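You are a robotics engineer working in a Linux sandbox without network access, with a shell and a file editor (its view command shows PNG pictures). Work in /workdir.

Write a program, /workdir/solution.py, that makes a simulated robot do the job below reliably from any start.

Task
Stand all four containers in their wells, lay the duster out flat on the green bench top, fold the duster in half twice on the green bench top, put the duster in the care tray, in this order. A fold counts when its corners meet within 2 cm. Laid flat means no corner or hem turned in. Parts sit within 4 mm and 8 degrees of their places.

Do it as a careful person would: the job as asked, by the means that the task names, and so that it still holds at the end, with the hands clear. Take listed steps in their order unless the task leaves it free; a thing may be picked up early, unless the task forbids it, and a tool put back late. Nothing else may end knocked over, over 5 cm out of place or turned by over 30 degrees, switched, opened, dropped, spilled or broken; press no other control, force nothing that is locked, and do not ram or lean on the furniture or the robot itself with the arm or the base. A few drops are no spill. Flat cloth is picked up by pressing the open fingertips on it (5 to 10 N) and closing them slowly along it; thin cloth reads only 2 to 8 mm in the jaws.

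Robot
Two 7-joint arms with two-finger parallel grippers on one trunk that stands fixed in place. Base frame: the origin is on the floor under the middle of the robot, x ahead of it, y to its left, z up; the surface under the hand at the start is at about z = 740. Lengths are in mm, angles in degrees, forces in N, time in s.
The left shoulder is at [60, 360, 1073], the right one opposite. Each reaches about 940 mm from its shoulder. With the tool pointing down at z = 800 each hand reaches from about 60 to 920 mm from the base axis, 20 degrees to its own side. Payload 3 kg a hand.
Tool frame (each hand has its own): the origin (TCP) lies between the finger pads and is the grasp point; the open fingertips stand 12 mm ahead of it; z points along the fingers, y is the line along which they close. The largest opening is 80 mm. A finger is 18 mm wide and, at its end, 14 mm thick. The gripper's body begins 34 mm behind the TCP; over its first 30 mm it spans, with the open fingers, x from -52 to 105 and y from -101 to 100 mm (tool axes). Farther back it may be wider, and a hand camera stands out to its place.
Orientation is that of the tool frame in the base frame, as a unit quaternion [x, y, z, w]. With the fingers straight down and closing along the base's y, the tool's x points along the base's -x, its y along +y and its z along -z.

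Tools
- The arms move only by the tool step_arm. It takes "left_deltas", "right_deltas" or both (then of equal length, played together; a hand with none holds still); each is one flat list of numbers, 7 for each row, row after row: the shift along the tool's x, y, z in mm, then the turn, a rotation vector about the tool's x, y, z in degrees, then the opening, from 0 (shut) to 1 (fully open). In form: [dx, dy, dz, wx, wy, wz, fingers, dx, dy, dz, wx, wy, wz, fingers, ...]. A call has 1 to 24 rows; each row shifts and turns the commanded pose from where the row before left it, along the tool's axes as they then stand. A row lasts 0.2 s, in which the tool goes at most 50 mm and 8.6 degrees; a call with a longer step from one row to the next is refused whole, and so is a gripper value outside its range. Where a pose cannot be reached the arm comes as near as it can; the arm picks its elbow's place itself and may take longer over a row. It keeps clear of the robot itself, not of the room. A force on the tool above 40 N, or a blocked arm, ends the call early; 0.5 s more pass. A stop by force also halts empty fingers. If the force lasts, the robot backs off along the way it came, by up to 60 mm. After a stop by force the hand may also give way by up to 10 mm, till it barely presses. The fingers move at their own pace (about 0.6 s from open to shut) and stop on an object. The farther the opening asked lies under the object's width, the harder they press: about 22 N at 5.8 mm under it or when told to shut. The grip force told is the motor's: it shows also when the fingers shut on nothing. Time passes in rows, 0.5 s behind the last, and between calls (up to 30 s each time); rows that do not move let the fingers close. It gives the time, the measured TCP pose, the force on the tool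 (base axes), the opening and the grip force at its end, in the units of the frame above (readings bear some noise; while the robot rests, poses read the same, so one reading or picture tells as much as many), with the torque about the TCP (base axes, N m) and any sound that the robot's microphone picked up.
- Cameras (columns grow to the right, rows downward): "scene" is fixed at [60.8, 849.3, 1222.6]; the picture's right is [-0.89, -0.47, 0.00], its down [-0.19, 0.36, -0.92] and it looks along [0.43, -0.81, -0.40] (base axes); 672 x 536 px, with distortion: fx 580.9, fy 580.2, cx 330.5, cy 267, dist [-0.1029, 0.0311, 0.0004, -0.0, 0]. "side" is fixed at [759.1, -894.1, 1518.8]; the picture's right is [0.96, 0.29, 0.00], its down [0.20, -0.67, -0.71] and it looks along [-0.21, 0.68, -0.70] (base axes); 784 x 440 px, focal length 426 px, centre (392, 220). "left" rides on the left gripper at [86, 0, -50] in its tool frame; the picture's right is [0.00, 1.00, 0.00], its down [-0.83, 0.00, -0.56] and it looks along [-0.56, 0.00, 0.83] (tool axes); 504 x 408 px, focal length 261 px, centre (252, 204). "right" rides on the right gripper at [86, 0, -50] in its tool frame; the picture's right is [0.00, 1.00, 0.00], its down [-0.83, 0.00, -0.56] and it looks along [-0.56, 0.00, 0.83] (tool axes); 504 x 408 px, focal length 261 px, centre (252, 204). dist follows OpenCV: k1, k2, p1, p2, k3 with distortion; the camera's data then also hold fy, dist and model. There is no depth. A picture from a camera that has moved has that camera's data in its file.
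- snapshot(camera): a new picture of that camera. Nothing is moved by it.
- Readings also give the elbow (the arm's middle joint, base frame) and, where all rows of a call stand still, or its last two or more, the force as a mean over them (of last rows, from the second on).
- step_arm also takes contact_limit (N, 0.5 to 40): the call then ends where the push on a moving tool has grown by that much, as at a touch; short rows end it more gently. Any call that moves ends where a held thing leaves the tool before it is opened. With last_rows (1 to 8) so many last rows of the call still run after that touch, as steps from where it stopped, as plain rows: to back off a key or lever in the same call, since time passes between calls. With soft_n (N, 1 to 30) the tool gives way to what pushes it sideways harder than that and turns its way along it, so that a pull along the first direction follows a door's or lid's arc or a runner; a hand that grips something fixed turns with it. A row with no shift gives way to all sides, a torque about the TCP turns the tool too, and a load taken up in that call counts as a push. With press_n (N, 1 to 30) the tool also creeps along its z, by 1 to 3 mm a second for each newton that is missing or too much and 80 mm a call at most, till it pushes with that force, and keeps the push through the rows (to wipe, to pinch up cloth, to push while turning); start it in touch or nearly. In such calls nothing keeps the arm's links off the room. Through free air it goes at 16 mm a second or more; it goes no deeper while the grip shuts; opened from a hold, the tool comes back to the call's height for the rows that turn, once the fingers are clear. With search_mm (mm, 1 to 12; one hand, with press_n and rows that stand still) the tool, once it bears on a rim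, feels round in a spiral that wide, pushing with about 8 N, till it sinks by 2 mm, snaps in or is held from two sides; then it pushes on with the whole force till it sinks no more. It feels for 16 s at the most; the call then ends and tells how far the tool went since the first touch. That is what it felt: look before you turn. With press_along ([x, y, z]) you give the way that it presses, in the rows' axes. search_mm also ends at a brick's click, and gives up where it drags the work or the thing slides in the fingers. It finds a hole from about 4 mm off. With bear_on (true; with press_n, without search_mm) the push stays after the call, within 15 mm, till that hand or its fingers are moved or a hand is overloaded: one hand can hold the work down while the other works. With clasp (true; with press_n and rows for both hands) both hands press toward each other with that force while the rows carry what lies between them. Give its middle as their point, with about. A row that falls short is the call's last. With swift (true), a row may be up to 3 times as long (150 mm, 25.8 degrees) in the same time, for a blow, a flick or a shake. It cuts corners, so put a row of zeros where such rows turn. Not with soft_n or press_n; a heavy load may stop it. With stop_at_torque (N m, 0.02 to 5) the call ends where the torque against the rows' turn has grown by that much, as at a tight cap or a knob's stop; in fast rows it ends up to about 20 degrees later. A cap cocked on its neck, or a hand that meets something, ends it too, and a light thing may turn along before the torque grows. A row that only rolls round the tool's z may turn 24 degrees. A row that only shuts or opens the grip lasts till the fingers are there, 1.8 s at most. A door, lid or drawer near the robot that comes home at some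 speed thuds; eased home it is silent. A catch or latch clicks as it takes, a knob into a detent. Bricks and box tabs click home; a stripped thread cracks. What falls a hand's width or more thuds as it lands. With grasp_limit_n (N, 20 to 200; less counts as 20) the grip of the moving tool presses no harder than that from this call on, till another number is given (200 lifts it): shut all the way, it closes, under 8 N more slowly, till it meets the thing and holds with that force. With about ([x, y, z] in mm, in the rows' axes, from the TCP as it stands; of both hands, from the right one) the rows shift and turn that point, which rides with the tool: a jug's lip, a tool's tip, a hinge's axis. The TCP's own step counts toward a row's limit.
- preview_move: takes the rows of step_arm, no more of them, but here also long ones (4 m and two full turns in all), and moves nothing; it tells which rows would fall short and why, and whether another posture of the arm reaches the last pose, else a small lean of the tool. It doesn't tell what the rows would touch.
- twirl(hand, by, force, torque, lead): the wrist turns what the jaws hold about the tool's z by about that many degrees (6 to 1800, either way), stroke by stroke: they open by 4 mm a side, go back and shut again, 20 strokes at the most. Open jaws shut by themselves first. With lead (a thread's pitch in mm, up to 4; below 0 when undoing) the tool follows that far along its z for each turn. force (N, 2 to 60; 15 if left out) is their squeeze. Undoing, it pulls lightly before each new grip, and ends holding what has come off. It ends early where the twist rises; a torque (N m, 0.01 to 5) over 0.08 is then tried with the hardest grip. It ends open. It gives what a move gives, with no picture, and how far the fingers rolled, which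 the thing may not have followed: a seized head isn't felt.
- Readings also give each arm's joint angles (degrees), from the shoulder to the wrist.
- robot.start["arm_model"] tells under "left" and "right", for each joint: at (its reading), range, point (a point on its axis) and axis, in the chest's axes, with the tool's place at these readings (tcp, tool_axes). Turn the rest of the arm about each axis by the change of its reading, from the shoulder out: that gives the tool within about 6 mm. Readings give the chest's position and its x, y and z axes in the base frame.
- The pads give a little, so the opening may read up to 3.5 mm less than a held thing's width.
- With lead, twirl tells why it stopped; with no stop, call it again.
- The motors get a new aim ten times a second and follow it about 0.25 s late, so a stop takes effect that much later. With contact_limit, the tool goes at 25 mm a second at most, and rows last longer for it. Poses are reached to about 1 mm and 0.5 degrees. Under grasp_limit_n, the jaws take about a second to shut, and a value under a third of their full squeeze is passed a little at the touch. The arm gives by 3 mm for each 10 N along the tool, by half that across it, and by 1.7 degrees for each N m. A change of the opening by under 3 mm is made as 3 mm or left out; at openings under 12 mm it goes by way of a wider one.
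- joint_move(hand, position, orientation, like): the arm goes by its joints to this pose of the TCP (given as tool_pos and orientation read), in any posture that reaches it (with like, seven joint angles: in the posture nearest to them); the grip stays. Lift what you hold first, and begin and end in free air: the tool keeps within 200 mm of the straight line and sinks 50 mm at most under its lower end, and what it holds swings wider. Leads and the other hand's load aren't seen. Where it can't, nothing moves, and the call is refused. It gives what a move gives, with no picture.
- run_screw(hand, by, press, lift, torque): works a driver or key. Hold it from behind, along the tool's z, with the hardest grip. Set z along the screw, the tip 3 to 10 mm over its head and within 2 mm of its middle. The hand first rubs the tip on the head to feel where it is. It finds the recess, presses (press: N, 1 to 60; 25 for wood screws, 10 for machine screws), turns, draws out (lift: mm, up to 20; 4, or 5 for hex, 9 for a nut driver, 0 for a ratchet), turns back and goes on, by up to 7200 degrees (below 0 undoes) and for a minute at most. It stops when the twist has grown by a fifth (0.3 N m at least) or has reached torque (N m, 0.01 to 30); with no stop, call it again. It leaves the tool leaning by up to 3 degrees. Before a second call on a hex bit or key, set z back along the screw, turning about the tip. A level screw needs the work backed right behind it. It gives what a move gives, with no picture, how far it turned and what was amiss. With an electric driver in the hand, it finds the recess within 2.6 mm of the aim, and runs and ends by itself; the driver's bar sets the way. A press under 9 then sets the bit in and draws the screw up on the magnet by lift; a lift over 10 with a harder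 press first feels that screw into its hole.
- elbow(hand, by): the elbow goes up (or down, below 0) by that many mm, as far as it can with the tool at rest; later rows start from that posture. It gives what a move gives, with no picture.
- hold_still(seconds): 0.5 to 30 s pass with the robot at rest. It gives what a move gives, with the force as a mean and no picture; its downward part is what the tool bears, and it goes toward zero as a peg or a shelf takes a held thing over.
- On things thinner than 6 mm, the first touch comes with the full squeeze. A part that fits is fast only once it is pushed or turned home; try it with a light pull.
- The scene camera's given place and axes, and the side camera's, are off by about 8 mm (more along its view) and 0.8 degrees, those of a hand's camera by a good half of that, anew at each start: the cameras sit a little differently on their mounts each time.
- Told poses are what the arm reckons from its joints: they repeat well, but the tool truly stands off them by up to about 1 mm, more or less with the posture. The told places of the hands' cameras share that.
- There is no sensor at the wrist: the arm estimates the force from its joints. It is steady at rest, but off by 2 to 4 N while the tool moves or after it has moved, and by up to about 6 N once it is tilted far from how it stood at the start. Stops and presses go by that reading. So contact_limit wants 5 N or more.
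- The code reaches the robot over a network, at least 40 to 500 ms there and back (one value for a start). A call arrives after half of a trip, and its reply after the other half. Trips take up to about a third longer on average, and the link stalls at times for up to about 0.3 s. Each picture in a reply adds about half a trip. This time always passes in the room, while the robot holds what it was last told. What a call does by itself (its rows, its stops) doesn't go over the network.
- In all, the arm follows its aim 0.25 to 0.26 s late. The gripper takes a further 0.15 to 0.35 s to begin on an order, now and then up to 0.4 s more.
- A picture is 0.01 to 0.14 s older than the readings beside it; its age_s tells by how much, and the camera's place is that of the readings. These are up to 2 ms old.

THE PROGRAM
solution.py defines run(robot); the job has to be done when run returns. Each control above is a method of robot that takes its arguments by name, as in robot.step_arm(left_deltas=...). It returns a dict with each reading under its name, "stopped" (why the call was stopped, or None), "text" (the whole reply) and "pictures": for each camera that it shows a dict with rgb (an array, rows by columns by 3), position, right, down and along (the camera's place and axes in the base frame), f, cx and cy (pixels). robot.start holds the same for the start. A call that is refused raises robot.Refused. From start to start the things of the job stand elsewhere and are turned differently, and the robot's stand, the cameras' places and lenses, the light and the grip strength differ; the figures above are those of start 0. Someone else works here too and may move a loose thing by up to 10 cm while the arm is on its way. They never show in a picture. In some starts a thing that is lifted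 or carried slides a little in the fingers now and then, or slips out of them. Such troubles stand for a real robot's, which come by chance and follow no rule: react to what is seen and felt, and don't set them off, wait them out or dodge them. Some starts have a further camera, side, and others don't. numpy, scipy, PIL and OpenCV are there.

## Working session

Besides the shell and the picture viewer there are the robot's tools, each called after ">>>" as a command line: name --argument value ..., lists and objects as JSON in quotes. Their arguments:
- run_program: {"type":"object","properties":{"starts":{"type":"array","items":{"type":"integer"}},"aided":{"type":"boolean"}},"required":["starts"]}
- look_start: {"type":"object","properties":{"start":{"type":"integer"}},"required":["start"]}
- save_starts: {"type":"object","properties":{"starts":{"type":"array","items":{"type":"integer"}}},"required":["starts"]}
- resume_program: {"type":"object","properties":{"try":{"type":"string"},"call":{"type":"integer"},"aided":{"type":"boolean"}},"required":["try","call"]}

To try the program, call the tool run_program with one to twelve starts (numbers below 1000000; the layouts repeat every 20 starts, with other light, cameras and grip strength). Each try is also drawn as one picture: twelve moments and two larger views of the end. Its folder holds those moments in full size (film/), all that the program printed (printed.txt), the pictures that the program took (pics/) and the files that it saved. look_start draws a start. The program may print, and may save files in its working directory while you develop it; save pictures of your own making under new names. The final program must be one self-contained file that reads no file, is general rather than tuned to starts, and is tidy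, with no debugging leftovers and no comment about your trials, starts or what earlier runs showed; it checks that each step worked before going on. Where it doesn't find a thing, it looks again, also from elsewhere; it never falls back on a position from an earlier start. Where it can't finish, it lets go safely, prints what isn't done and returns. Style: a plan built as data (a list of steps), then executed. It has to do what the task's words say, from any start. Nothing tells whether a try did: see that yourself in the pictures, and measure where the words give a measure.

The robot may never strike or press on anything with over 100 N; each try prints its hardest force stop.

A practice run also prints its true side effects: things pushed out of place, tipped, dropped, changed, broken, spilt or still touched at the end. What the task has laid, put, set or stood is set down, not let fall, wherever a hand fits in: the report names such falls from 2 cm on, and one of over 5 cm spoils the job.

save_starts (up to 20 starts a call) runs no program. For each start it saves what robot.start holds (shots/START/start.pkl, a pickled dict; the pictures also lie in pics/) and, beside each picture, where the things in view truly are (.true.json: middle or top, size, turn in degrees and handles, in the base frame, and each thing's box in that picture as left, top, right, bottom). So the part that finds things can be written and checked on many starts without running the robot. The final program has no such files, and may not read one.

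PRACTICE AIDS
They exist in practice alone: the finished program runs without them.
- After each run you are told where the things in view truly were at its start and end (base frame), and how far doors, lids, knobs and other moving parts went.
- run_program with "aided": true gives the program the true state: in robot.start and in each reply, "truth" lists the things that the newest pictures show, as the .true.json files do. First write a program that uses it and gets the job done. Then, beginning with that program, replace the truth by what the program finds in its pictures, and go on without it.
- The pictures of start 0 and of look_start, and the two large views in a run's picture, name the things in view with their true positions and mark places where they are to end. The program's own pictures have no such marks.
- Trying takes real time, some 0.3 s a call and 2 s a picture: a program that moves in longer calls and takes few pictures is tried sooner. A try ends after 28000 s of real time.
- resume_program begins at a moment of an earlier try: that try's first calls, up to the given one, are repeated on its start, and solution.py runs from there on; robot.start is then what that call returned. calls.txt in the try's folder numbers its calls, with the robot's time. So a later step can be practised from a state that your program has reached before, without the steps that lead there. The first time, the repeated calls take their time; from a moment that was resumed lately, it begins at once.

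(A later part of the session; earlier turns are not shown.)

View /workdir/dev/v.png

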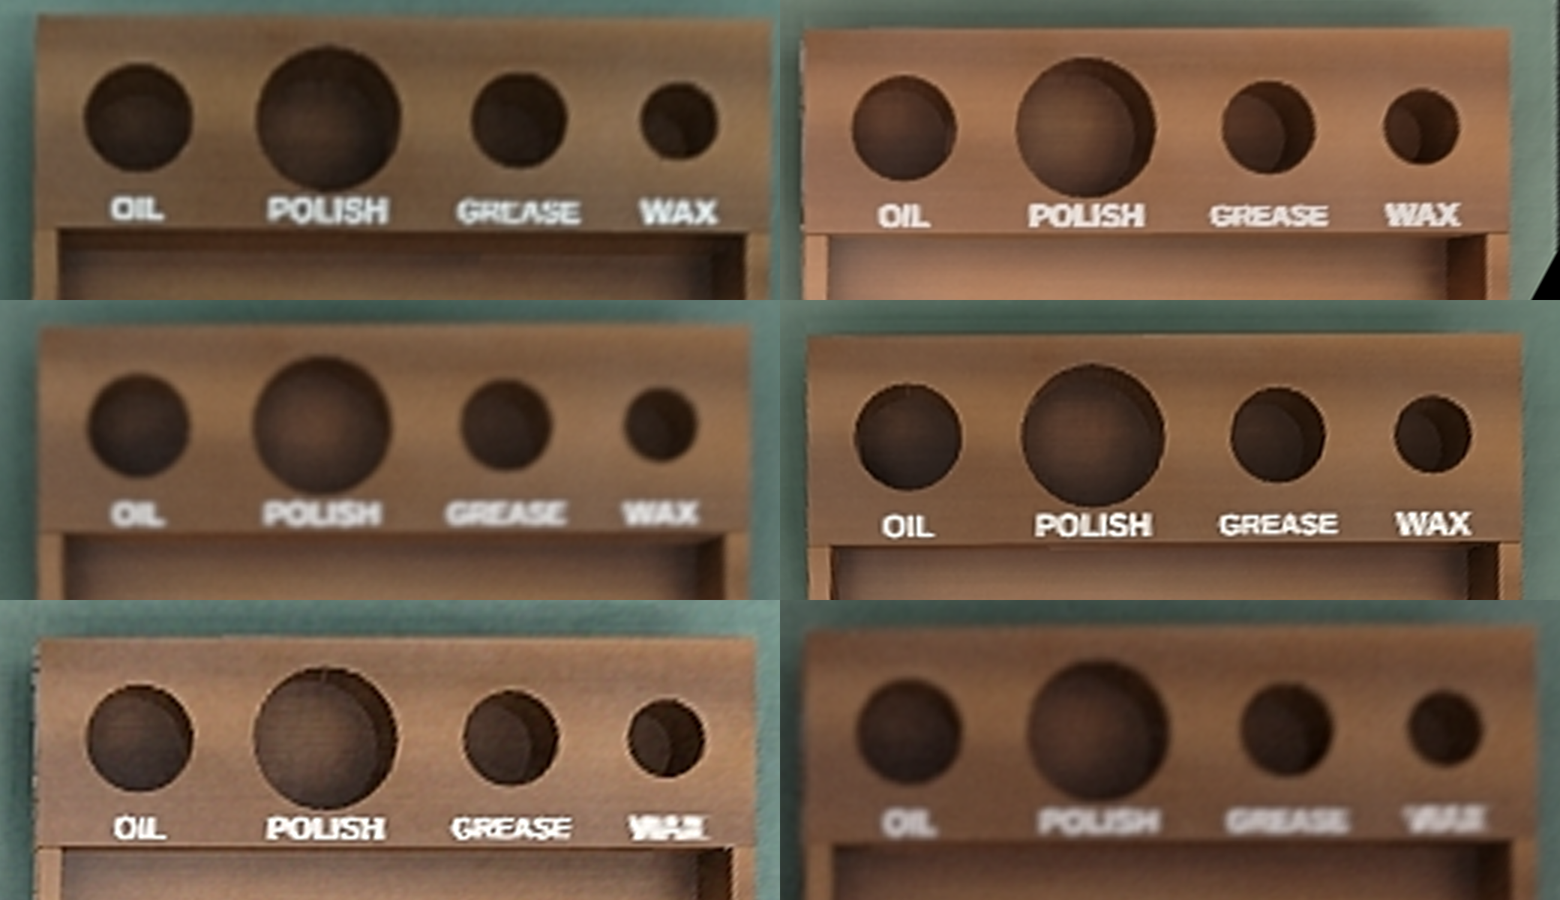

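```bash
cd /workdir; cat > dev/lib.py <<'E'
import numpy as np, time
from scipy.spatial.transform import Rotation as Rot
np.set_printoptions(precision=1,suppress=True,linewidth=170)
BENCH=740.
DOWN=Rot.from_quat([0,1,0,0])
def ori(yaw=0,pitch=0,roll=0):
    """yaw about base z; pitch>0 swings the fingers away from the camera side; roll about tool x"""
    return Rot.from_euler('z',yaw,degrees=True)*DOWN*Rot.from_euler('y',-pitch,degrees=True)*Rot.from_euler('x',roll,degrees=True)
class Bot:
    def __init__(s,robot):
        s.r=robot; s.st=dict(robot.start)
        if 'left_tool_pos' not in s.st: s.take(robot.hold_still(seconds=.5))
        s.grip={h:(1. if s.st[h+'_grip_width']>75 else 0. if s.st[h+'_gripper_force']>5 else s.st[h+'_grip_width']/80) for h in('left','right')}
    def take(s,r):
        s.st.update(r)
        if r.get('stopped'): print('   stopped:',r['stopped'])
        return r
    def pos(s,h): return np.array(s.st[h+'_tool_pos'],float)
    def rot(s,h): return Rot.from_quat(s.st[h+'_orientation'])
    def force(s,h): return np.array(s.st[h+'_contact_force'],float)
    def width(s,h): return s.st[h+'_grip_width']
    def thing(s,n): return [t for t in s.st['truth'] if t['name']==n][-1]
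    def rows(s,h,poses):
        p,R=s.pos(h),s.rot(h); out=[]
        for q,Q,g in poses:
            out.append([*R.inv().apply(q-p),*(R.inv()*Q).as_rotvec(degrees=True),g]); p,R=q,Q
        return out
    def path(s,step=45,turn=8,rest=0,kw={},**ways):
        """ways: hand -> list of (pos, rot or None, grip or None); legs are played together"""
        n=len(next(iter(ways.values()))); cur={h:(s.pos(h),s.rot(h)) for h in ways}; poses={h:[] for h in ways}
        for i in range(n):
            tg={}; k=1
            for h in ways:
                w=list(ways[h][i])+[None,None]; p=cur[h][0] if w[0] is None else np.array(w[0],float); R=cur[h][1] if w[1] is None else w[1]
                if w[2] is not None: s.grip[h]=w[2]
                tg[h]=(p,R); k=max(k,np.ceil(np.linalg.norm(p-cur[h][0])/step),np.ceil(np.degrees((cur[h][1].inv()*R).magnitude())/turn))
            for h in ways:
                p0,R0=cur[h]; p,R=tg[h]; rv=(R0.inv()*R).as_rotvec()
                for j in range(1,int(k)+1): poses[h].append((p0+(p-p0)*j/k,R0*Rot.from_rotvec(rv*j/k),s.grip[h]))
                cur[h]=tg[h]
        for h in ways: poses[h]+=[poses[h][-1]]*rest
        rows={h:s.rows(h,poses[h]) for h in ways}
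        N=len(next(iter(rows.values())))
        for a in range(0,N,24):
            r=s.take(s.r.step_arm(**{h+'_deltas':[float(v) for row in rows[h][a:a+24] for v in row] for h in ways},**kw))
            if r['stopped']: break
        return r
    def go(s,h,p=None,R=None,g=None,step=45,turn=8,rest=0,**kw):
        return s.path(step=step,turn=turn,rest=rest,kw=kw,**{h:[(p,R,g)]})
    def snap(s,*cams):
        for c in cams: r=s.take(s.r.snapshot(camera=c))
        return r['pictures'][c]
    def show(s,tag=''):
        d=s.thing('duster')
        print(f"{s.st['clock']:6.1f} {tag}: corners {np.array(d['own_corners']).astype(int).tolist()} top {d['top_z']} open {d['lies_open']}", {k:v for k,v in d.items() if k not in('name','centre','corners','top_z','own_corners','lies_open')})
        for h in('left','right'): print('        ',h,s.pos(h),'F',s.force(h),'w',s.width(h),s.st[h+'_gripper_force'])
E
cat > solution.py <<'E'
import sys; sys.path.insert(0,'/workdir/dev')
from lib import *
def run(robot):
    b=Bot(robot)
    tray=np.array(b.thing('care tray')['centre'])
    wells={'wax stick':(-90.3,40),'grease tub':(-37.6,40),'metal polish pot':(24.5,38),'light oil bottle':(86.9,69)}
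    for n in wells:
        c=np.array(b.thing(n)['centre'])
        b.go('left',[c[0]-20,c[1],880],ori(0)); b.snap('left')
    b.go('left',[500,330,1000])
    for n,(dy,hz) in wells.items():
        c=np.array(b.thing(n)['centre']); d=b.thing(n)['size'][0]
        b.go('left',[c[0],c[1],900],ori(-90),(d+24)/80)
        b.go('left',[c[0],c[1],740+hz],step=25,rest=1)
        b.go('left',g=0); print(n,b.width('left'),b.force('left')); b.snap('left')
        b.path(left=[([c[0],c[1],900],),([500,50,900],),([500,50,760+hz],)])
        b.go('left',[500,50,740+hz],step=5,rest=1); b.go('left',g=(d+24)/80)
        b.path(left=[([500,50,900],),([500,330,950],)])
        c=np.array(b.thing(n)['centre']); print(b.thing(n))
        b.go('right',[c[0],c[1],900],ori(0),(d+16)/80)
        b.go('right',[c[0],c[1],740+hz],step=25,rest=1)
        b.go('right',g=0); print(n,b.width('right'),b.force('right')); b.snap('right')
        w=np.array([tray[0]+115,tray[1]+dy])
        b.path(right=[([c[0],c[1],900],),([c[0],w[1],900],),([*w,900],ori(90)),([*w,785+hz],)])
        b.go('right',[*w,775+hz],rest=1); b.snap('right'); print(b.pos('right'),b.thing(n))
        b.go('right',[*w,742+hz],step=4,contact_limit=6); print(b.pos('right'),b.force('right'),b.thing(n))
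        if b.pos('right')[2]>760+hz:
            r=b.take(robot.step_arm(right_deltas=[0]*7*3,press_n=8,search_mm=4)); print(r['text'][:200],b.pos('right'))
        b.go('right',g=(d+12)/80)
        b.go('right',[*w,900]); print(b.thing(n))
    b.go('right',[500,-300,1000],ori(0),1)
    b.snap('right')
E
```

```text
(no output)
```

>>> run_program --starts '[0]' --aided true

```text
start 0: the program ran to its end; ended at 178 s after 88 calls; force stops 1, the hardest at 40 N; side effects: none; picture: runs/003_start0/film.png
truly, at the start (base frame, mm): light oil bottle middle [456.0, 219.0, 790.0], turned 82.0 degrees; metal polish pot middle [644.0, 215.0, 766.0], turned 172.0 degrees; grease tub middle [714.0, 143.0, 770.0], turned -115.0 degrees; wax stick middle [619.0, 290.0, 771.0], turned -155.0 degrees; duster middle [683.0, -21.0, 762.0], its own corners [[680.0, -34.0, 741.0], [673.0, 83.0, 741.0], [684.0, 33.0, 828.0], [671.0, -164.0, 743.0]], 22% lying open; green bench top top [660.0, -35.0, 740.0], turned 90.0 degrees; care tray top [554.0, -350.0, 748.0], turned 90.0 degrees; care tray middle [585.0, -350.0, 754.0], turned -90.0 degrees; light switch rocker middle [934.0, 250.0, 1193.0], turned to 7.0 degrees (shut -7.0, open 7.0)
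truly, at the end (base frame, mm): light oil bottle middle [700.0, -264.0, 798.0], turned 176.0 degrees; metal polish pot middle [701.0, -326.0, 774.0], turned -99.0 degrees; grease tub middle [701.0, -389.0, 778.0], turned -25.0 degrees; wax stick middle [625.0, 289.0, 771.0], turned -158.0 degrees; duster middle [683.0, -21.0, 762.0], its own corners [[680.0, -34.0, 741.0], [673.0, 83.0, 741.0], [684.0, 33.0, 828.0], [671.0, -164.0, 743.0]], 22% lying open; green bench top top [660.0, -35.0, 740.0], turned 90.0 degrees; care tray top [554.0, -350.0, 748.0], turned 90.0 degrees; care tray middle [585.0, -350.0, 754.0], turned -90.0 degrees
truly, parts that move: light switch rocker turns from -7 (shut) to 7 (open) degrees: 7 at the start, 7 to 7 on the way, 7 at the end
': [740.0, 800.0]}
grease tub 29.1 [ 1.1 -0.2 -0.7]
[ 699.7 -388.7  814.6] {'name': 'grease tub', 'centre': [700.0, -390.0, 804.0], 'size': [30.0, 30.0, 60.0], 'yaw': -25.0, 'tilt': 0, 'foot_top_z': [774.0, 834.0]}
   stopped: stopped in row 9 (right hand): the force on the tool changed by as much as was asked; the commanded pose now lies on the row's line, as far along as the tool got
[ 700.  -388.1  788.6] [ 1.   0.1 -0.5] {'name': 'grease tub', 'centre': [700.0, -389.0, 778.0], 'size': [30.0, 30.0, 60.0], 'yaw': -25.0, 'tilt': 0, 'foot_top_z': [748.0, 808.0]}
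{'name': 'grease tub', 'centre': [701.0, -389.0, 778.0], 'size': [30.0, 30.0, 60.0], 'yaw': -25.0, 'tilt': 0, 'foot_top_z': [748.0, 808.0]}
metal polish pot 46.2 [-1.1  0.1  0.2]
{'name': 'metal polish pot', 'centre': [501.0, 50.0, 766.0], 'size': [46.0, 46.0, 53.0], 'yaw': 172.0, 'tilt': 0, 'foot_top_z': [740.0, 793.0]}
metal polish pot 46.2 [-0.2 -0.2 -0.8]
[ 699.7 -326.2  813.3] {'name': 'metal polish pot', 'centre': [700.0, -326.0, 801.0], 'size': [46.0, 46.0, 53.0], 'yaw': -99.0, 'tilt': 0, 'foot_top_z': [774.0, 828.0]}
   stopped: stopped in row 9 (right hand): the force on the tool changed by as much as was asked; the commanded pose now lies on the row's line, as far along as the tool got
[ 700.5 -325.7  786.3] [ 1.  -0.2 -0.1] {'name': 'metal polish pot', 'centre': [701.0, -326.0, 775.0], 'size': [46.0, 46.0, 53.0], 'yaw': -99.0, 'tilt': 0, 'foot_top_z': [748.0, 801.0]}
{'name': 'metal polish pot', 'centre': [701.0, -326.0, 774.0], 'size': [46.0, 46.0, 53.0], 'yaw': -99.0, 'tilt': 0, 'foot_top_z': [748.0, 801.0]}
light oil bottle 32.5 [0.2 1.  1.1]
{'name': 'light oil bottle', 'centre': [500.0, 51.0, 790.0], 'size': [33.0, 33.0, 100.0], 'yaw': 82.0, 'tilt': 0, 'foot_top_z': [740.0, 840.0]}
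light oil bottle 32.5 [0.4 0.7 0.7]
[ 700.  -263.1  843.6] {'name': 'light oil bottle', 'centre': [701.0, -264.0, 824.0], 'size': [33.0, 33.0, 100.0], 'yaw': 173.0, 'tilt': 1, 'foot_top_z': [774.0, 875.0]}
   stopped: stopped in row 9 (right hand): the force on the tool changed by as much as was asked; the commanded pose now lies on the row's line, as far along as the tool got
[ 700.7 -263.3  817. ] [ 0.2 -0.5 -0.1] {'name': 'light oil bottle', 'centre': [701.0, -264.0, 798.0], 'size': [33.0, 33.0, 100.0], 'yaw': 176.0, 'tilt': 0, 'foot_top_z': [748.0, 848.0]}
{'name': 'light oil bottle', 'centre': [700.0, -264.0, 798.0], 'size': [33.0, 33.0, 100.0], 'yaw': 176.0, 'tilt': 0, 'foot_top_z': [748.0, 848.0]}
```

```bash
cd /workdir; cat $(ls -d runs/*|tail -1)/printed.txt; tail -3 $(ls -d runs/*|tail -1)/calls.txt;  ls $(ls -d runs/*|tail -1)/pics/*.png
```

```text
wax stick 23.2 [-0.3 -0.3  0.6]
   stopped: stopped in row 4 (left hand): the held thing left the tool; the commanded pose is now the measured one
{'name': 'wax stick', 'centre': [625.0, 289.0, 771.0], 'size': [24.0, 24.0, 62.0], 'yaw': -158.0, 'tilt': 0, 'foot_top_z': [740.0, 802.0]}
wax stick 0.0 [ 4.9 -0.5 -0.3]
   stopped: stopped in row 4 (right hand): the force on the tool passed its limit at 40 N (the readings are from after the stop); the commanded pose is now the measured one
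[ 705.4 -440.9  814.9] {'name': 'wax stick', 'centre': [625.0, 289.0, 771.0], 'size': [24.0, 24.0, 62.0], 'yaw': -158.0, 'tilt': 0, 'foot_top_z': [740.0, 802.0]}
[ 699.7 -439.7  782.1] [ 0.5  0.  -0.4] {'name': 'wax stick', 'centre': [625.0, 289.0, 771.0], 'size': [24.0, 24.0, 62.0], 'yaw': -158.0, 'tilt': 0, 'foot_top_z': [740.0, 802.0]}
{'name': 'wax stick', 'centre': [625.0, 289.0, 771.0], 'size': [24.0, 24.0, 62.0], 'yaw': -158.0, 'tilt': 0, 'foot_top_z': [740.0, 802.0]}
grease tub 29.1 [-1.  -0.7  1.3]
{'name': 'grease tub', 'centre': [500.0, 50.0, 770.0], 'size': [30.0, 30.0, 60.0], 'yaw': -115.0, 'tilt': 0, 'foot_top_z': [740.0, 800.0]}
grease tub 29.1 [ 1.1 -0.2 -0.7]
[ 699.7 -388.7  814.6] {'name': 'grease tub', 'centre': [700.0, -390.0, 804.0], 'size': [30.0, 30.0, 60.0], 'yaw': -25.0, 'tilt': 0, 'foot_top_z': [774.0, 834.0]}
   stopped: stopped in row 9 (right hand): the force on the tool changed by as much as was asked; the commanded pose now lies on the row's line, as far along as the tool got
[ 700.  -388.1  788.6] [ 1.   0.1 -0.5] {'name': 'grease tub', 'centre': [700.0, -389.0, 778.0], 'size': [30.0, 30.0, 60.0], 'yaw': -25.0, 'tilt': 0, 'foot_top_z': [748.0, 808.0]}
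{'name': 'grease tub', 'centre': [701.0, -389.0, 778.0], 'size': [30.0, 30.0, 60.0], 'yaw': -25.0, 'tilt': 0, 'foot_top_z': [748.0, 808.0]}
metal polish pot 46.2 [-1.1  0.1  0.2]
{'name': 'metal polish pot', 'centre': [501.0, 50.0, 766.0], 'size': [46.0, 46.0, 53.0], 'yaw': 172.0, 'tilt': 0, 'foot_top_z': [740.0, 793.0]}
metal polish pot 46.2 [-0.2 -0.2 -0.8]
[ 699.7 -326.2  813.3] {'name': 'metal polish pot', 'centre': [700.0, -326.0, 801.0], 'size': [46.0, 46.0, 53.0], 'yaw': -99.0, 'tilt': 0, 'foot_top_z': [774.0, 828.0]}
   stopped: stopped in row 9 (right hand): the force on the tool changed by as much as was asked; the commanded pose now lies on the row's line, as far along as the tool got
[ 700.5 -325.7  786.3] [ 1.  -0.2 -0.1] {'name': 'metal polish pot', 'centre': [701.0, -326.0, 775.0], 'size': [46.0, 46.0, 53.0], 'yaw': -99.0, 'tilt': 0, 'foot_top_z': [748.0, 801.0]}
{'name': 'metal polish pot', 'centre': [701.0, -326.0, 774.0], 'size': [46.0, 46.0, 53.0], 'yaw': -99.0, 'tilt': 0, 'foot_top_z': [748.0, 801.0]}
light oil bottle 32.5 [0.2 1.  1.1]
{'name': 'light oil bottle', 'centre': [500.0, 51.0, 790.0], 'size': [33.0, 33.0, 100.0], 'yaw': 82.0, 'tilt': 0, 'foot_top_z': [740.0, 840.0]}
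light oil bottle 32.5 [0.4 0.7 0.7]
[ 700.  -263.1  843.6] {'name': 'light oil bottle', 'centre': [701.0, -264.0, 824.0], 'size': [33.0, 33.0, 100.0], 'yaw': 173.0, 'tilt': 1, 'foot_top_z': [774.0, 875.0]}
   stopped: stopped in row 9 (right hand): the force on the tool changed by as much as was asked; the commanded pose now lies on the row's line, as far along as the tool got
[ 700.7 -263.3  817. ] [ 0.2 -0.5 -0.1] {'name': 'light oil bottle', 'centre': [701.0, -264.0, 798.0], 'size': [33.0, 33.0, 100.0], 'yaw': 176.0, 'tilt': 0, 'foot_top_z': [748.0, 848.0]}
{'name': 'light oil bottle', 'centre': [700.0, -264.0, 798.0], 'size': [33.0, 33.0, 100.0], 'yaw': 176.0, 'tilt': 0, 'foot_top_z': [748.0, 848.0]}
86 174.4 s step_arm
87 177.7 s step_arm
88 178.0 s snapshot
runs/003_start0/pics/000_left.png
runs/003_start0/pics/000_right.png
runs/003_start0/pics/000_scene.png
runs/003_start0/pics/000_side.png
runs/003_start0/pics/002_left.png
runs/003_start0/pics/004_left.png
runs/003_start0/pics/007_left.png
runs/003_start0/pics/009_left.png
runs/003_start0/pics/015_left.png
runs/003_start0/pics/030_right.png
runs/003_start0/pics/035_right.png
runs/003_start0/pics/044_left.png
runs/003_start0/pics/055_right.png
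runs/003_start0/pics/060_right.png
runs/003_start0/pics/069_left.png
runs/003_start0/pics/080_right.png
runs/003_start0/pics/085_right.png
runs/003_start0/pics/093_left.png
runs/003_start0/pics/103_right.png
runs/003_start0/pics/107_right.png
runs/003_start0/pics/113_right.png
```

```bash
cd /workdir; cat > dev/grid.py <<'E'
import sys,glob,os
from PIL import Image, ImageDraw
# usage: grid.py run ncols scale pattern...
run=sorted(glob.glob('/workdir/runs/'+sys.argv[1]+'*'))[-1]; n=int(sys.argv[2]); sc=float(sys.argv[3])
fs=[]
for p in sys.argv[4:]:
    f=sorted(glob.glob(f'{run}/pics/{p}*.png')) or sorted(glob.glob(f'{run}/{p}*.png')) or sorted(glob.glob(f'{run}/{p}*.jpg'))
    fs+=[x for x in f if not (os.path.basename(x).startswith('000_') and not p.startswith('000'))]
ims=[]
for f in fs:
    im=Image.open(f).convert('RGB'); k=sc*408/im.height; im=im.resize((int(im.width*k),int(im.height*k)),Image.LANCZOS); ImageDraw.Draw(im).text((4,4),os.path.basename(f)[:-4],fill=(255,0,0)); ims.append(im)
rows=[ims[i:i+n] for i in range(0,len(ims),n)]
M=Image.new('RGB',(max(sum(i.width for i in r) for r in rows),sum(r[0].height for r in rows)))
y=0
for r in rows:
    x=0
    for im in r: M.paste(im,(x,y)); x+=im.width
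    y+=r[0].height
M.save('/workdir/dev/v.png'); print(M.size,len(ims))
E
python3 dev/grid.py 003 4 0.9 002 004 007 009 015 044 069 093 060 085 107 113
```

```text
(1812, 1101) 12
```

View /workdir/dev/v.png

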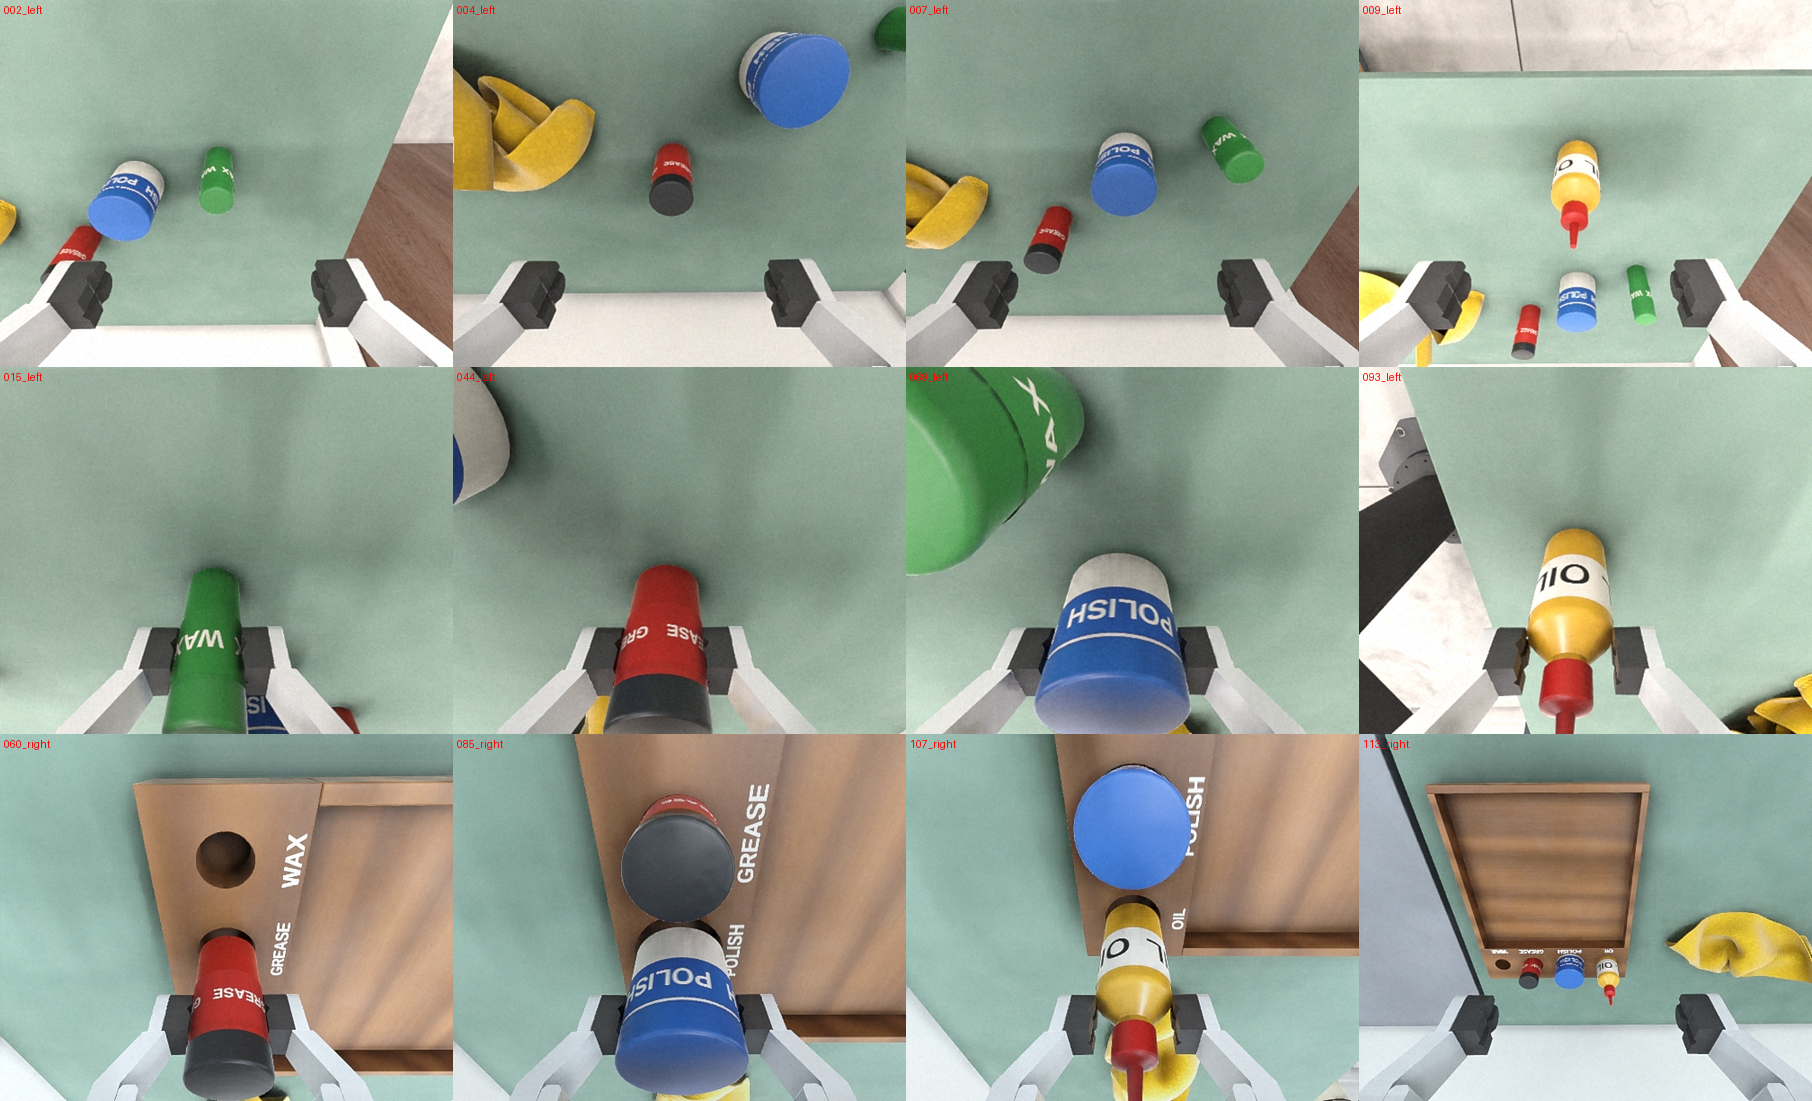

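```bash
cd /workdir; cat >> dev/lib.py <<'E'
def corners(b): return np.array(b.thing('duster')['own_corners'])
def pinch(b,h,xy,yaw,g=.5,press=7,z0=None,n=6,pitch=0,above=850):
    R=ori(yaw,pitch)
    b.go(h,[*xy,max(above,b.pos(h)[2]-150)],R,g)
    b.go(h,[*xy,z0 or 762],step=30,rest=1)
    b.go(h,[*xy,748],step=3,contact_limit=5)
    z=b.pos(h)[2]
    rows=[0,0,0,0,0,0,g]*3
    for i in range(1,n+1): rows+=[0,0,0,0,0,0,g*(1-i/n)]
    rows+=[0]*7*2
    b.take(b.r.step_arm(**{h+'_deltas':rows},press_n=press)); b.grip[h]=0
    print('   pinch',h,'touch z',z,'->',b.pos(h),b.force(h),'w',b.width(h))
E
cat > solution.py <<'E'
import sys; sys.path.insert(0,'/workdir/dev')
from lib import *
def run(robot):
    b=Bot(robot)
    tray=np.array(b.thing('care tray')['centre'])
    n='wax stick'; dy,hz=-90.3,42
    c=np.array(b.thing(n)['centre']); d=b.thing(n)['size'][0]
    b.go('left',[c[0],c[1],900],ori(-90),(d+24)/80)
    b.go('left',[c[0],c[1],740+hz],step=25,rest=1)
    b.go('left',g=0); print(n,b.width('left'),b.force('left'))
    b.path(left=[([c[0],c[1],820],),([500,50,820],),([500,50,760+hz],)],step=25)
    b.go('left',[500,50,740+hz],step=5,rest=1); b.go('left',g=(d+24)/80)
    b.path(left=[([500,50,900],),([500,330,950],)])
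    c=np.array(b.thing(n)['centre']); print(b.thing(n))
    b.go('right',[c[0],c[1],900],ori(0),(d+16)/80)
    b.go('right',[c[0],c[1],740+hz],step=25,rest=1)
    b.go('right',g=0); print(n,b.width('right'),b.force('right'))
    w=np.array([tray[0]+115,tray[1]+dy])
    b.path(right=[([c[0],c[1],900],),([c[0],w[1],900],),([*w,900],ori(90)),([*w,785+hz],)])
    b.go('right',[*w,775+hz],rest=1)
    b.go('right',[*w,742+hz],step=4,contact_limit=6); print(b.pos('right'),b.force('right'),b.thing(n))
    b.go('right',g=(d+12)/80)
    b.go('right',[*w,900]); print(b.thing(n))
    b.go('right',[500,-300,1000],ori(0),1)
    b.take(robot.hold_still(seconds=.5))
    t=time.time()
    C=corners(b); b.show('start')
    pinch(b,'right',C[3][:2]+[0,18],-90,g=.5,above=900)
    b.snap('right'); b.show('pinched')
    p=b.pos('right')
    b.go('right',[p[0],p[1]+20,850],step=20); b.show('lift'); b.snap('right','scene')
    b.go('right',[p[0],p[1]+100,1000],step=30); b.show('lift'); b.snap('scene')
    b.go('right',[620,0,1220],step=30,rest=5); b.show('lift'); b.snap('scene','side')
    for a in(-45,0,45,90):
        b.go('right',R=ori(a),rest=3); b.show('turn'); b.snap('scene')
    print(time.time()-t)
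E
```

```text
(no output)
```

>>> resume_program --try "003_start0" --call 88 --aided true

```text
start 0: the program ran to its end; ended at 253 s after 39 calls; force stops 1, the hardest at 40 N; side effects: ca cloth is still touched; picture: runs/004_start0/film.png
truly, at the start (base frame, mm): light oil bottle middle [456.0, 219.0, 790.0], turned 82.0 degrees; metal polish pot middle [644.0, 215.0, 766.0], turned 172.0 degrees; grease tub middle [714.0, 143.0, 770.0], turned -115.0 degrees; wax stick middle [619.0, 290.0, 771.0], turned -155.0 degrees; duster middle [683.0, -21.0, 762.0], its own corners [[680.0, -34.0, 741.0], [673.0, 83.0, 741.0], [684.0, 33.0, 828.0], [671.0, -164.0, 743.0]], 22% lying open; green bench top top [660.0, -35.0, 740.0], turned 90.0 degrees; care tray top [554.0, -350.0, 748.0], turned 90.0 degrees; care tray middle [585.0, -350.0, 754.0], turned -90.0 degrees; light switch rocker middle [934.0, 250.0, 1193.0], turned to 7.0 degrees (shut -7.0, open 7.0)
truly, at the end (base frame, mm): light oil bottle middle [700.0, -264.0, 798.0], turned 176.0 degrees; metal polish pot middle [701.0, -326.0, 774.0], turned -99.0 degrees; grease tub middle [701.0, -389.0, 778.0], turned -25.0 degrees; wax stick middle [701.0, -441.0, 779.0], turned -67.0 degrees; duster middle [615.0, -33.0, 1074.0], its own corners [[623.0, 5.0, 1004.0], [594.0, -81.0, 889.0], [666.0, -13.0, 975.0], [619.0, 10.0, 1207.0]], 14% lying open; green bench top top [660.0, -35.0, 740.0], turned 90.0 degrees; care tray top [554.0, -350.0, 748.0], turned 90.0 degrees; light switch rocker middle [934.0, 250.0, 1193.0], turned to 7.0 degrees (shut -7.0, open 7.0)
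truly, parts that move: light switch rocker turns from -7 (shut) to 7 (open) degrees: 7 at the start, 7 to 7 on the way, 7 at the end
oot_top_z': [748.0, 810.0]}
 217.6 start: corners [[680, -34, 741], [673, 83, 741], [684, 33, 828], [671, -164, 743]] top 828.0 open 0.22 {}
         left [500.  329.5 950. ] F [ 0.  -0.1 -0.3] w 48.2 0.1
         right [ 500.5 -300.5 1001.1] F [ 0.9  0.4 -1.2] w 80.1 0.0
   stopped: stopped in row 5 (right hand): the force on the tool changed by as much as was asked; the commanded pose now lies on the row's line, as far along as the tool got
   pinch right touch z 753.6 -> [ 672.3 -145.4  753.3] [-0.8  0.3  7.8] w 3.1
 229.5 pinched: corners [[680, -28, 741], [683, 86, 741], [643, 37, 811], [673, -159, 741]] top 811.0 open 0.21 {}
         left [499.8 329.5 950.1] F [-0.4 -0.3 -0.9] w 48.2 0.1
         right [ 672.3 -145.4  753.3] F [-0.8  0.3  7.8] w 3.1 22.0
 232.0 lift: corners [[675, -42, 741], [687, 84, 741], [636, 60, 767], [672, -139, 832]] top 862.0 open 0.18 {}
         left [500.1 329.5 950. ] F [-0.6 -0.8 -1.1] w 48.2 0.0
         right [ 670.8 -125.6  845. ] F [ 1.2 -0.1 -1. ] w 2.8 22.2
 235.2 lift: corners [[662, -37, 784], [665, 62, 777], [645, -43, 758], [674, -59, 988]] top 1017.0 open 0.14 {}
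         left [500.1 329.5 950. ] F [-1.  -0.8 -0.7] w 48.2 0.0
         right [ 672.7  -46.1 1000.2] F [ 1.1 -0.1 -0.5] w 2.8 22.3
 239.1 lift: corners [[615, -9, 1003], [631, 89, 887], [577, 4, 976], [620, -13, 1207]] top 1236.0 open 0.14 {}
         left [500.  329.6 950. ] F [-1.3 -1.3  0.1] w 48.2 0.0
         right [ 618.9    0.5 1219.8] F [-0.4  0.3 -1.4] w 2.8 22.2
 242.8 turn: corners [[622, -7, 1001], [575, 81, 885], [591, -25, 974], [629, -9, 1207]] top 1234.0 open 0.15 {}
         left [500.1 329.5 950. ] F [-1.3 -0.8 -0.1] w 48.2 0.1
         right [ 619.4    0.1 1219.9] F [ 0.4 -0.4 -1.5] w 3.1 22.0
 246.1 turn: corners [[625, -2, 999], [530, 19, 884], [615, -37, 973], [631, 0, 1207]] top 1233.0 open 0.14 {}
         left [500.1 329.5 950. ] F [-1.7 -0.9 -0.3] w 48.2 0.1
         right [ 619.     0.1 1219.5] F [ 1.9 -0.4 -1.3] w 3.1 22.1
 249.3 turn: corners [[625, 1, 1000], [533, -42, 886], [639, -31, 971], [627, 8, 1207]] top 1233.0 open 0.14 {}
         left [500.  329.5 950. ] F [-1.5 -0.8  0. ] w 48.2 0.2
         right [ 619.2    0.2 1219.4] F [ 0.   0.6 -1.1] w 3.1 22.3
 252.5 turn: corners [[621, 3, 1004], [583, -80, 889], [660, -14, 974], [619, 10, 1207]] top 1237.0 open 0.15 {}
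         left [500.  329.5 950. ] F [-1.2 -0.9  0.4] w 48.2 0.0
         right [ 619.1    0.1 1219.4] F [ 0.4  0.4 -0.9] w 3.1 22.1
57.54182243347168
```

```bash
cd /workdir; R=$(ls -d runs/*|tail -1); echo $R; grep hold $R/calls.txt; tail -1 $R/calls.txt; python3 dev/grid.py 004 4 1 1
```

```text
runs/004_start0
106 217.6 s hold_still
127 252.9 s snapshot
(2259, 1224) 11
```

View /workdir/dev/v.png

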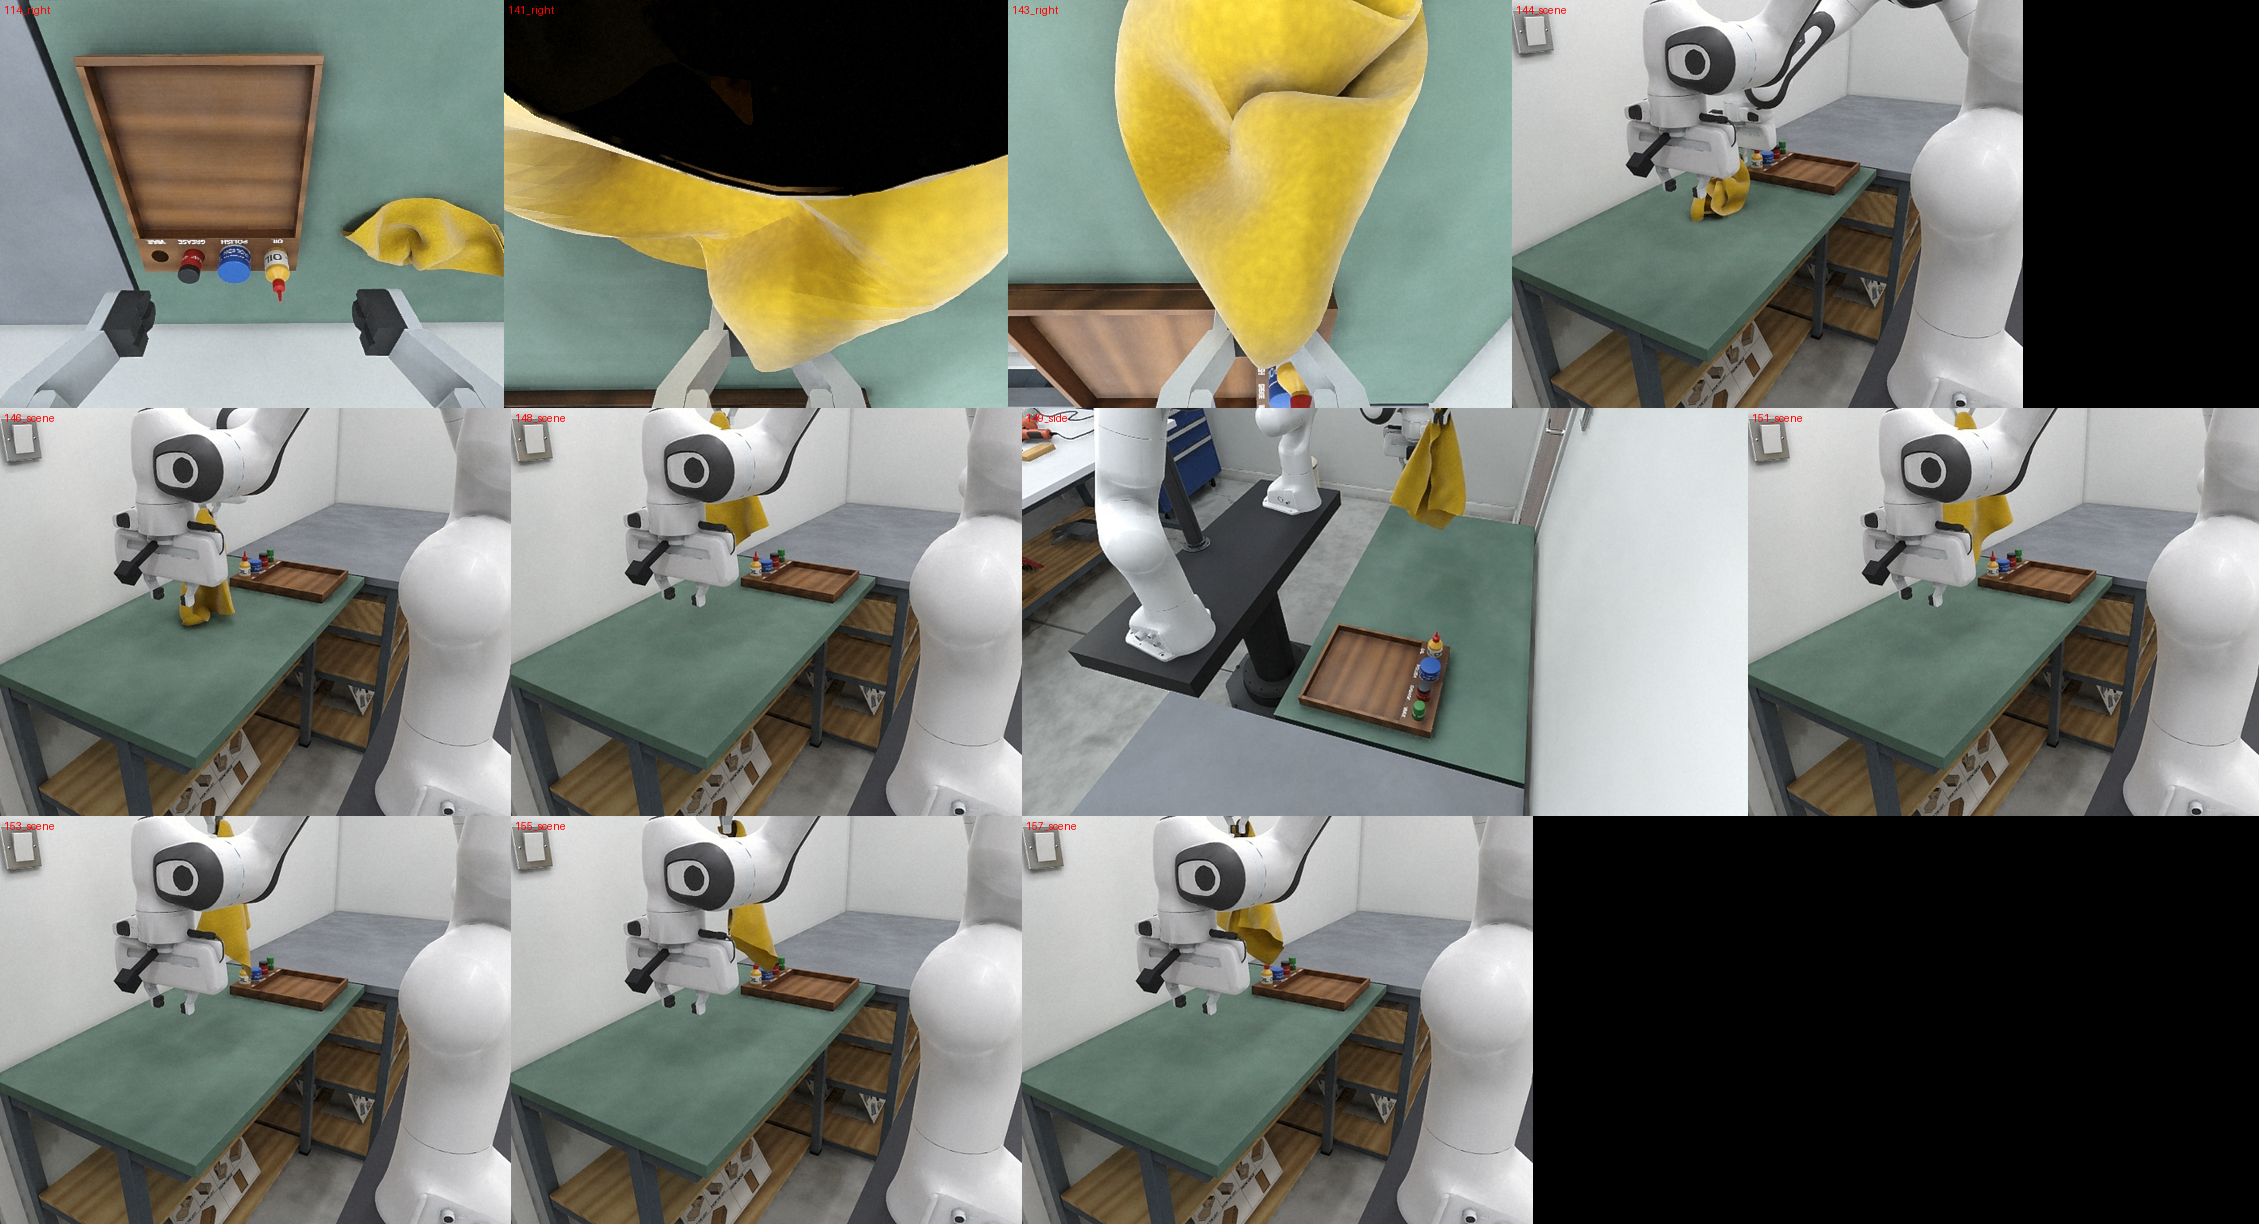

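```bash
cd /workdir; cat >> dev/lib.py <<'E'
def over(b,h,xy,z=1120,pitch=-22,yaw=0):
    R=ori(yaw,pitch); cam=np.array([xy[0],xy[1],z])-Rot.from_euler('z',yaw,degrees=True).apply([20,0,0])
    b.go(h,cam-R.apply([86,0,-50]),R,1); return b.snap(h)
E
cat > solution.py <<'E'
import sys; sys.path.insert(0,'/workdir/dev')
from lib import *
def run(robot):
    b=Bot(robot)
    b.go('left',[450,450,1050],ori(0),1)
    b.go('right',[620,130,1200],ori(-90),rest=3); b.show('hang'); b.snap('scene','side')
    b.path(right=[([620,130,1090],),([620,60,980],),([620,-130,790],),([620,-150,770],)],step=20); b.show('laid'); b.snap('scene','side')
    over(b,'left',[600,100],1200)
E
```

```text
(no output)
```

>>> resume_program --try "004_start0" --call 127 --aided true

```text
start 0: the program ran to its end; ended at 277 s after 11 calls; force stops 1, the hardest at 40 N; side effects: ca cloth is still touched; picture: runs/005_start0/film.png
truly, at the start (base frame, mm): light oil bottle middle [456.0, 219.0, 790.0], turned 82.0 degrees; metal polish pot middle [644.0, 215.0, 766.0], turned 172.0 degrees; grease tub middle [714.0, 143.0, 770.0], turned -115.0 degrees; wax stick middle [619.0, 290.0, 771.0], turned -155.0 degrees; duster middle [683.0, -21.0, 762.0], its own corners [[680.0, -34.0, 741.0], [673.0, 83.0, 741.0], [684.0, 33.0, 828.0], [671.0, -164.0, 743.0]], 22% lying open; green bench top top [660.0, -35.0, 740.0], turned 90.0 degrees; care tray top [554.0, -350.0, 748.0], turned 90.0 degrees; care tray middle [585.0, -350.0, 754.0], turned -90.0 degrees; light switch rocker middle [934.0, 250.0, 1193.0], turned to 7.0 degrees (shut -7.0, open 7.0)
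truly, at the end (base frame, mm): light oil bottle middle [700.0, -264.0, 798.0], turned 176.0 degrees; metal polish pot middle [701.0, -326.0, 774.0], turned -99.0 degrees; grease tub middle [701.0, -389.0, 778.0], turned -25.0 degrees; wax stick middle [701.0, -440.0, 779.0], turned -68.0 degrees; duster middle [648.0, 9.0, 757.0], its own corners [[673.0, -15.0, 741.0], [670.0, 174.0, 741.0], [642.0, -40.0, 741.0], [637.0, -143.0, 741.0]], 38% lying open; green bench top top [660.0, -35.0, 740.0], turned 90.0 degrees; care tray top [554.0, -350.0, 748.0], turned 90.0 degrees; care tray middle [585.0, -350.0, 754.0], turned -90.0 degrees; light switch rocker middle [934.0, 250.0, 1193.0], turned to 7.0 degrees (shut -7.0, open 7.0)
truly, parts that move: light switch rocker turns from -7 (shut) to 7 (open) degrees: 7 at the start, 7 to 7 on the way, 7 at the end
 263.2 hang: corners [[612, 87, 937], [688, 124, 840], [611, 61, 981], [606, 88, 1174]] top 1209.0 open 0.17 {}
         left [ 449.9  450.9 1049.2] F [-0.3  0.1 -1.1] w 80.1 0.2
         right [ 619.9   91.8 1206. ] F [ 0.6 -0.7 -1.1] w 2.2 21.9
 272.0 laid: corners [[673, -15, 741], [670, 174, 741], [642, -40, 741], [637, -143, 741]] top 793.0 open 0.38 {}
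         left [ 449.9  450.9 1049.2] F [-0.3 -1.  -1.4] w 80.1 0.1
         right [ 621.9 -150.5  770.6] F [0.6 0.1 0.2] w 2.2 22.1
```

```bash
cd /workdir; R=$(ls -d runs/*|tail -1); echo $R; tail -1 $R/calls.txt; python3 dev/grid.py 005 3 1 1
```

```text
runs/005_start0
138 277.0 s snapshot
(1748, 816) 6
```

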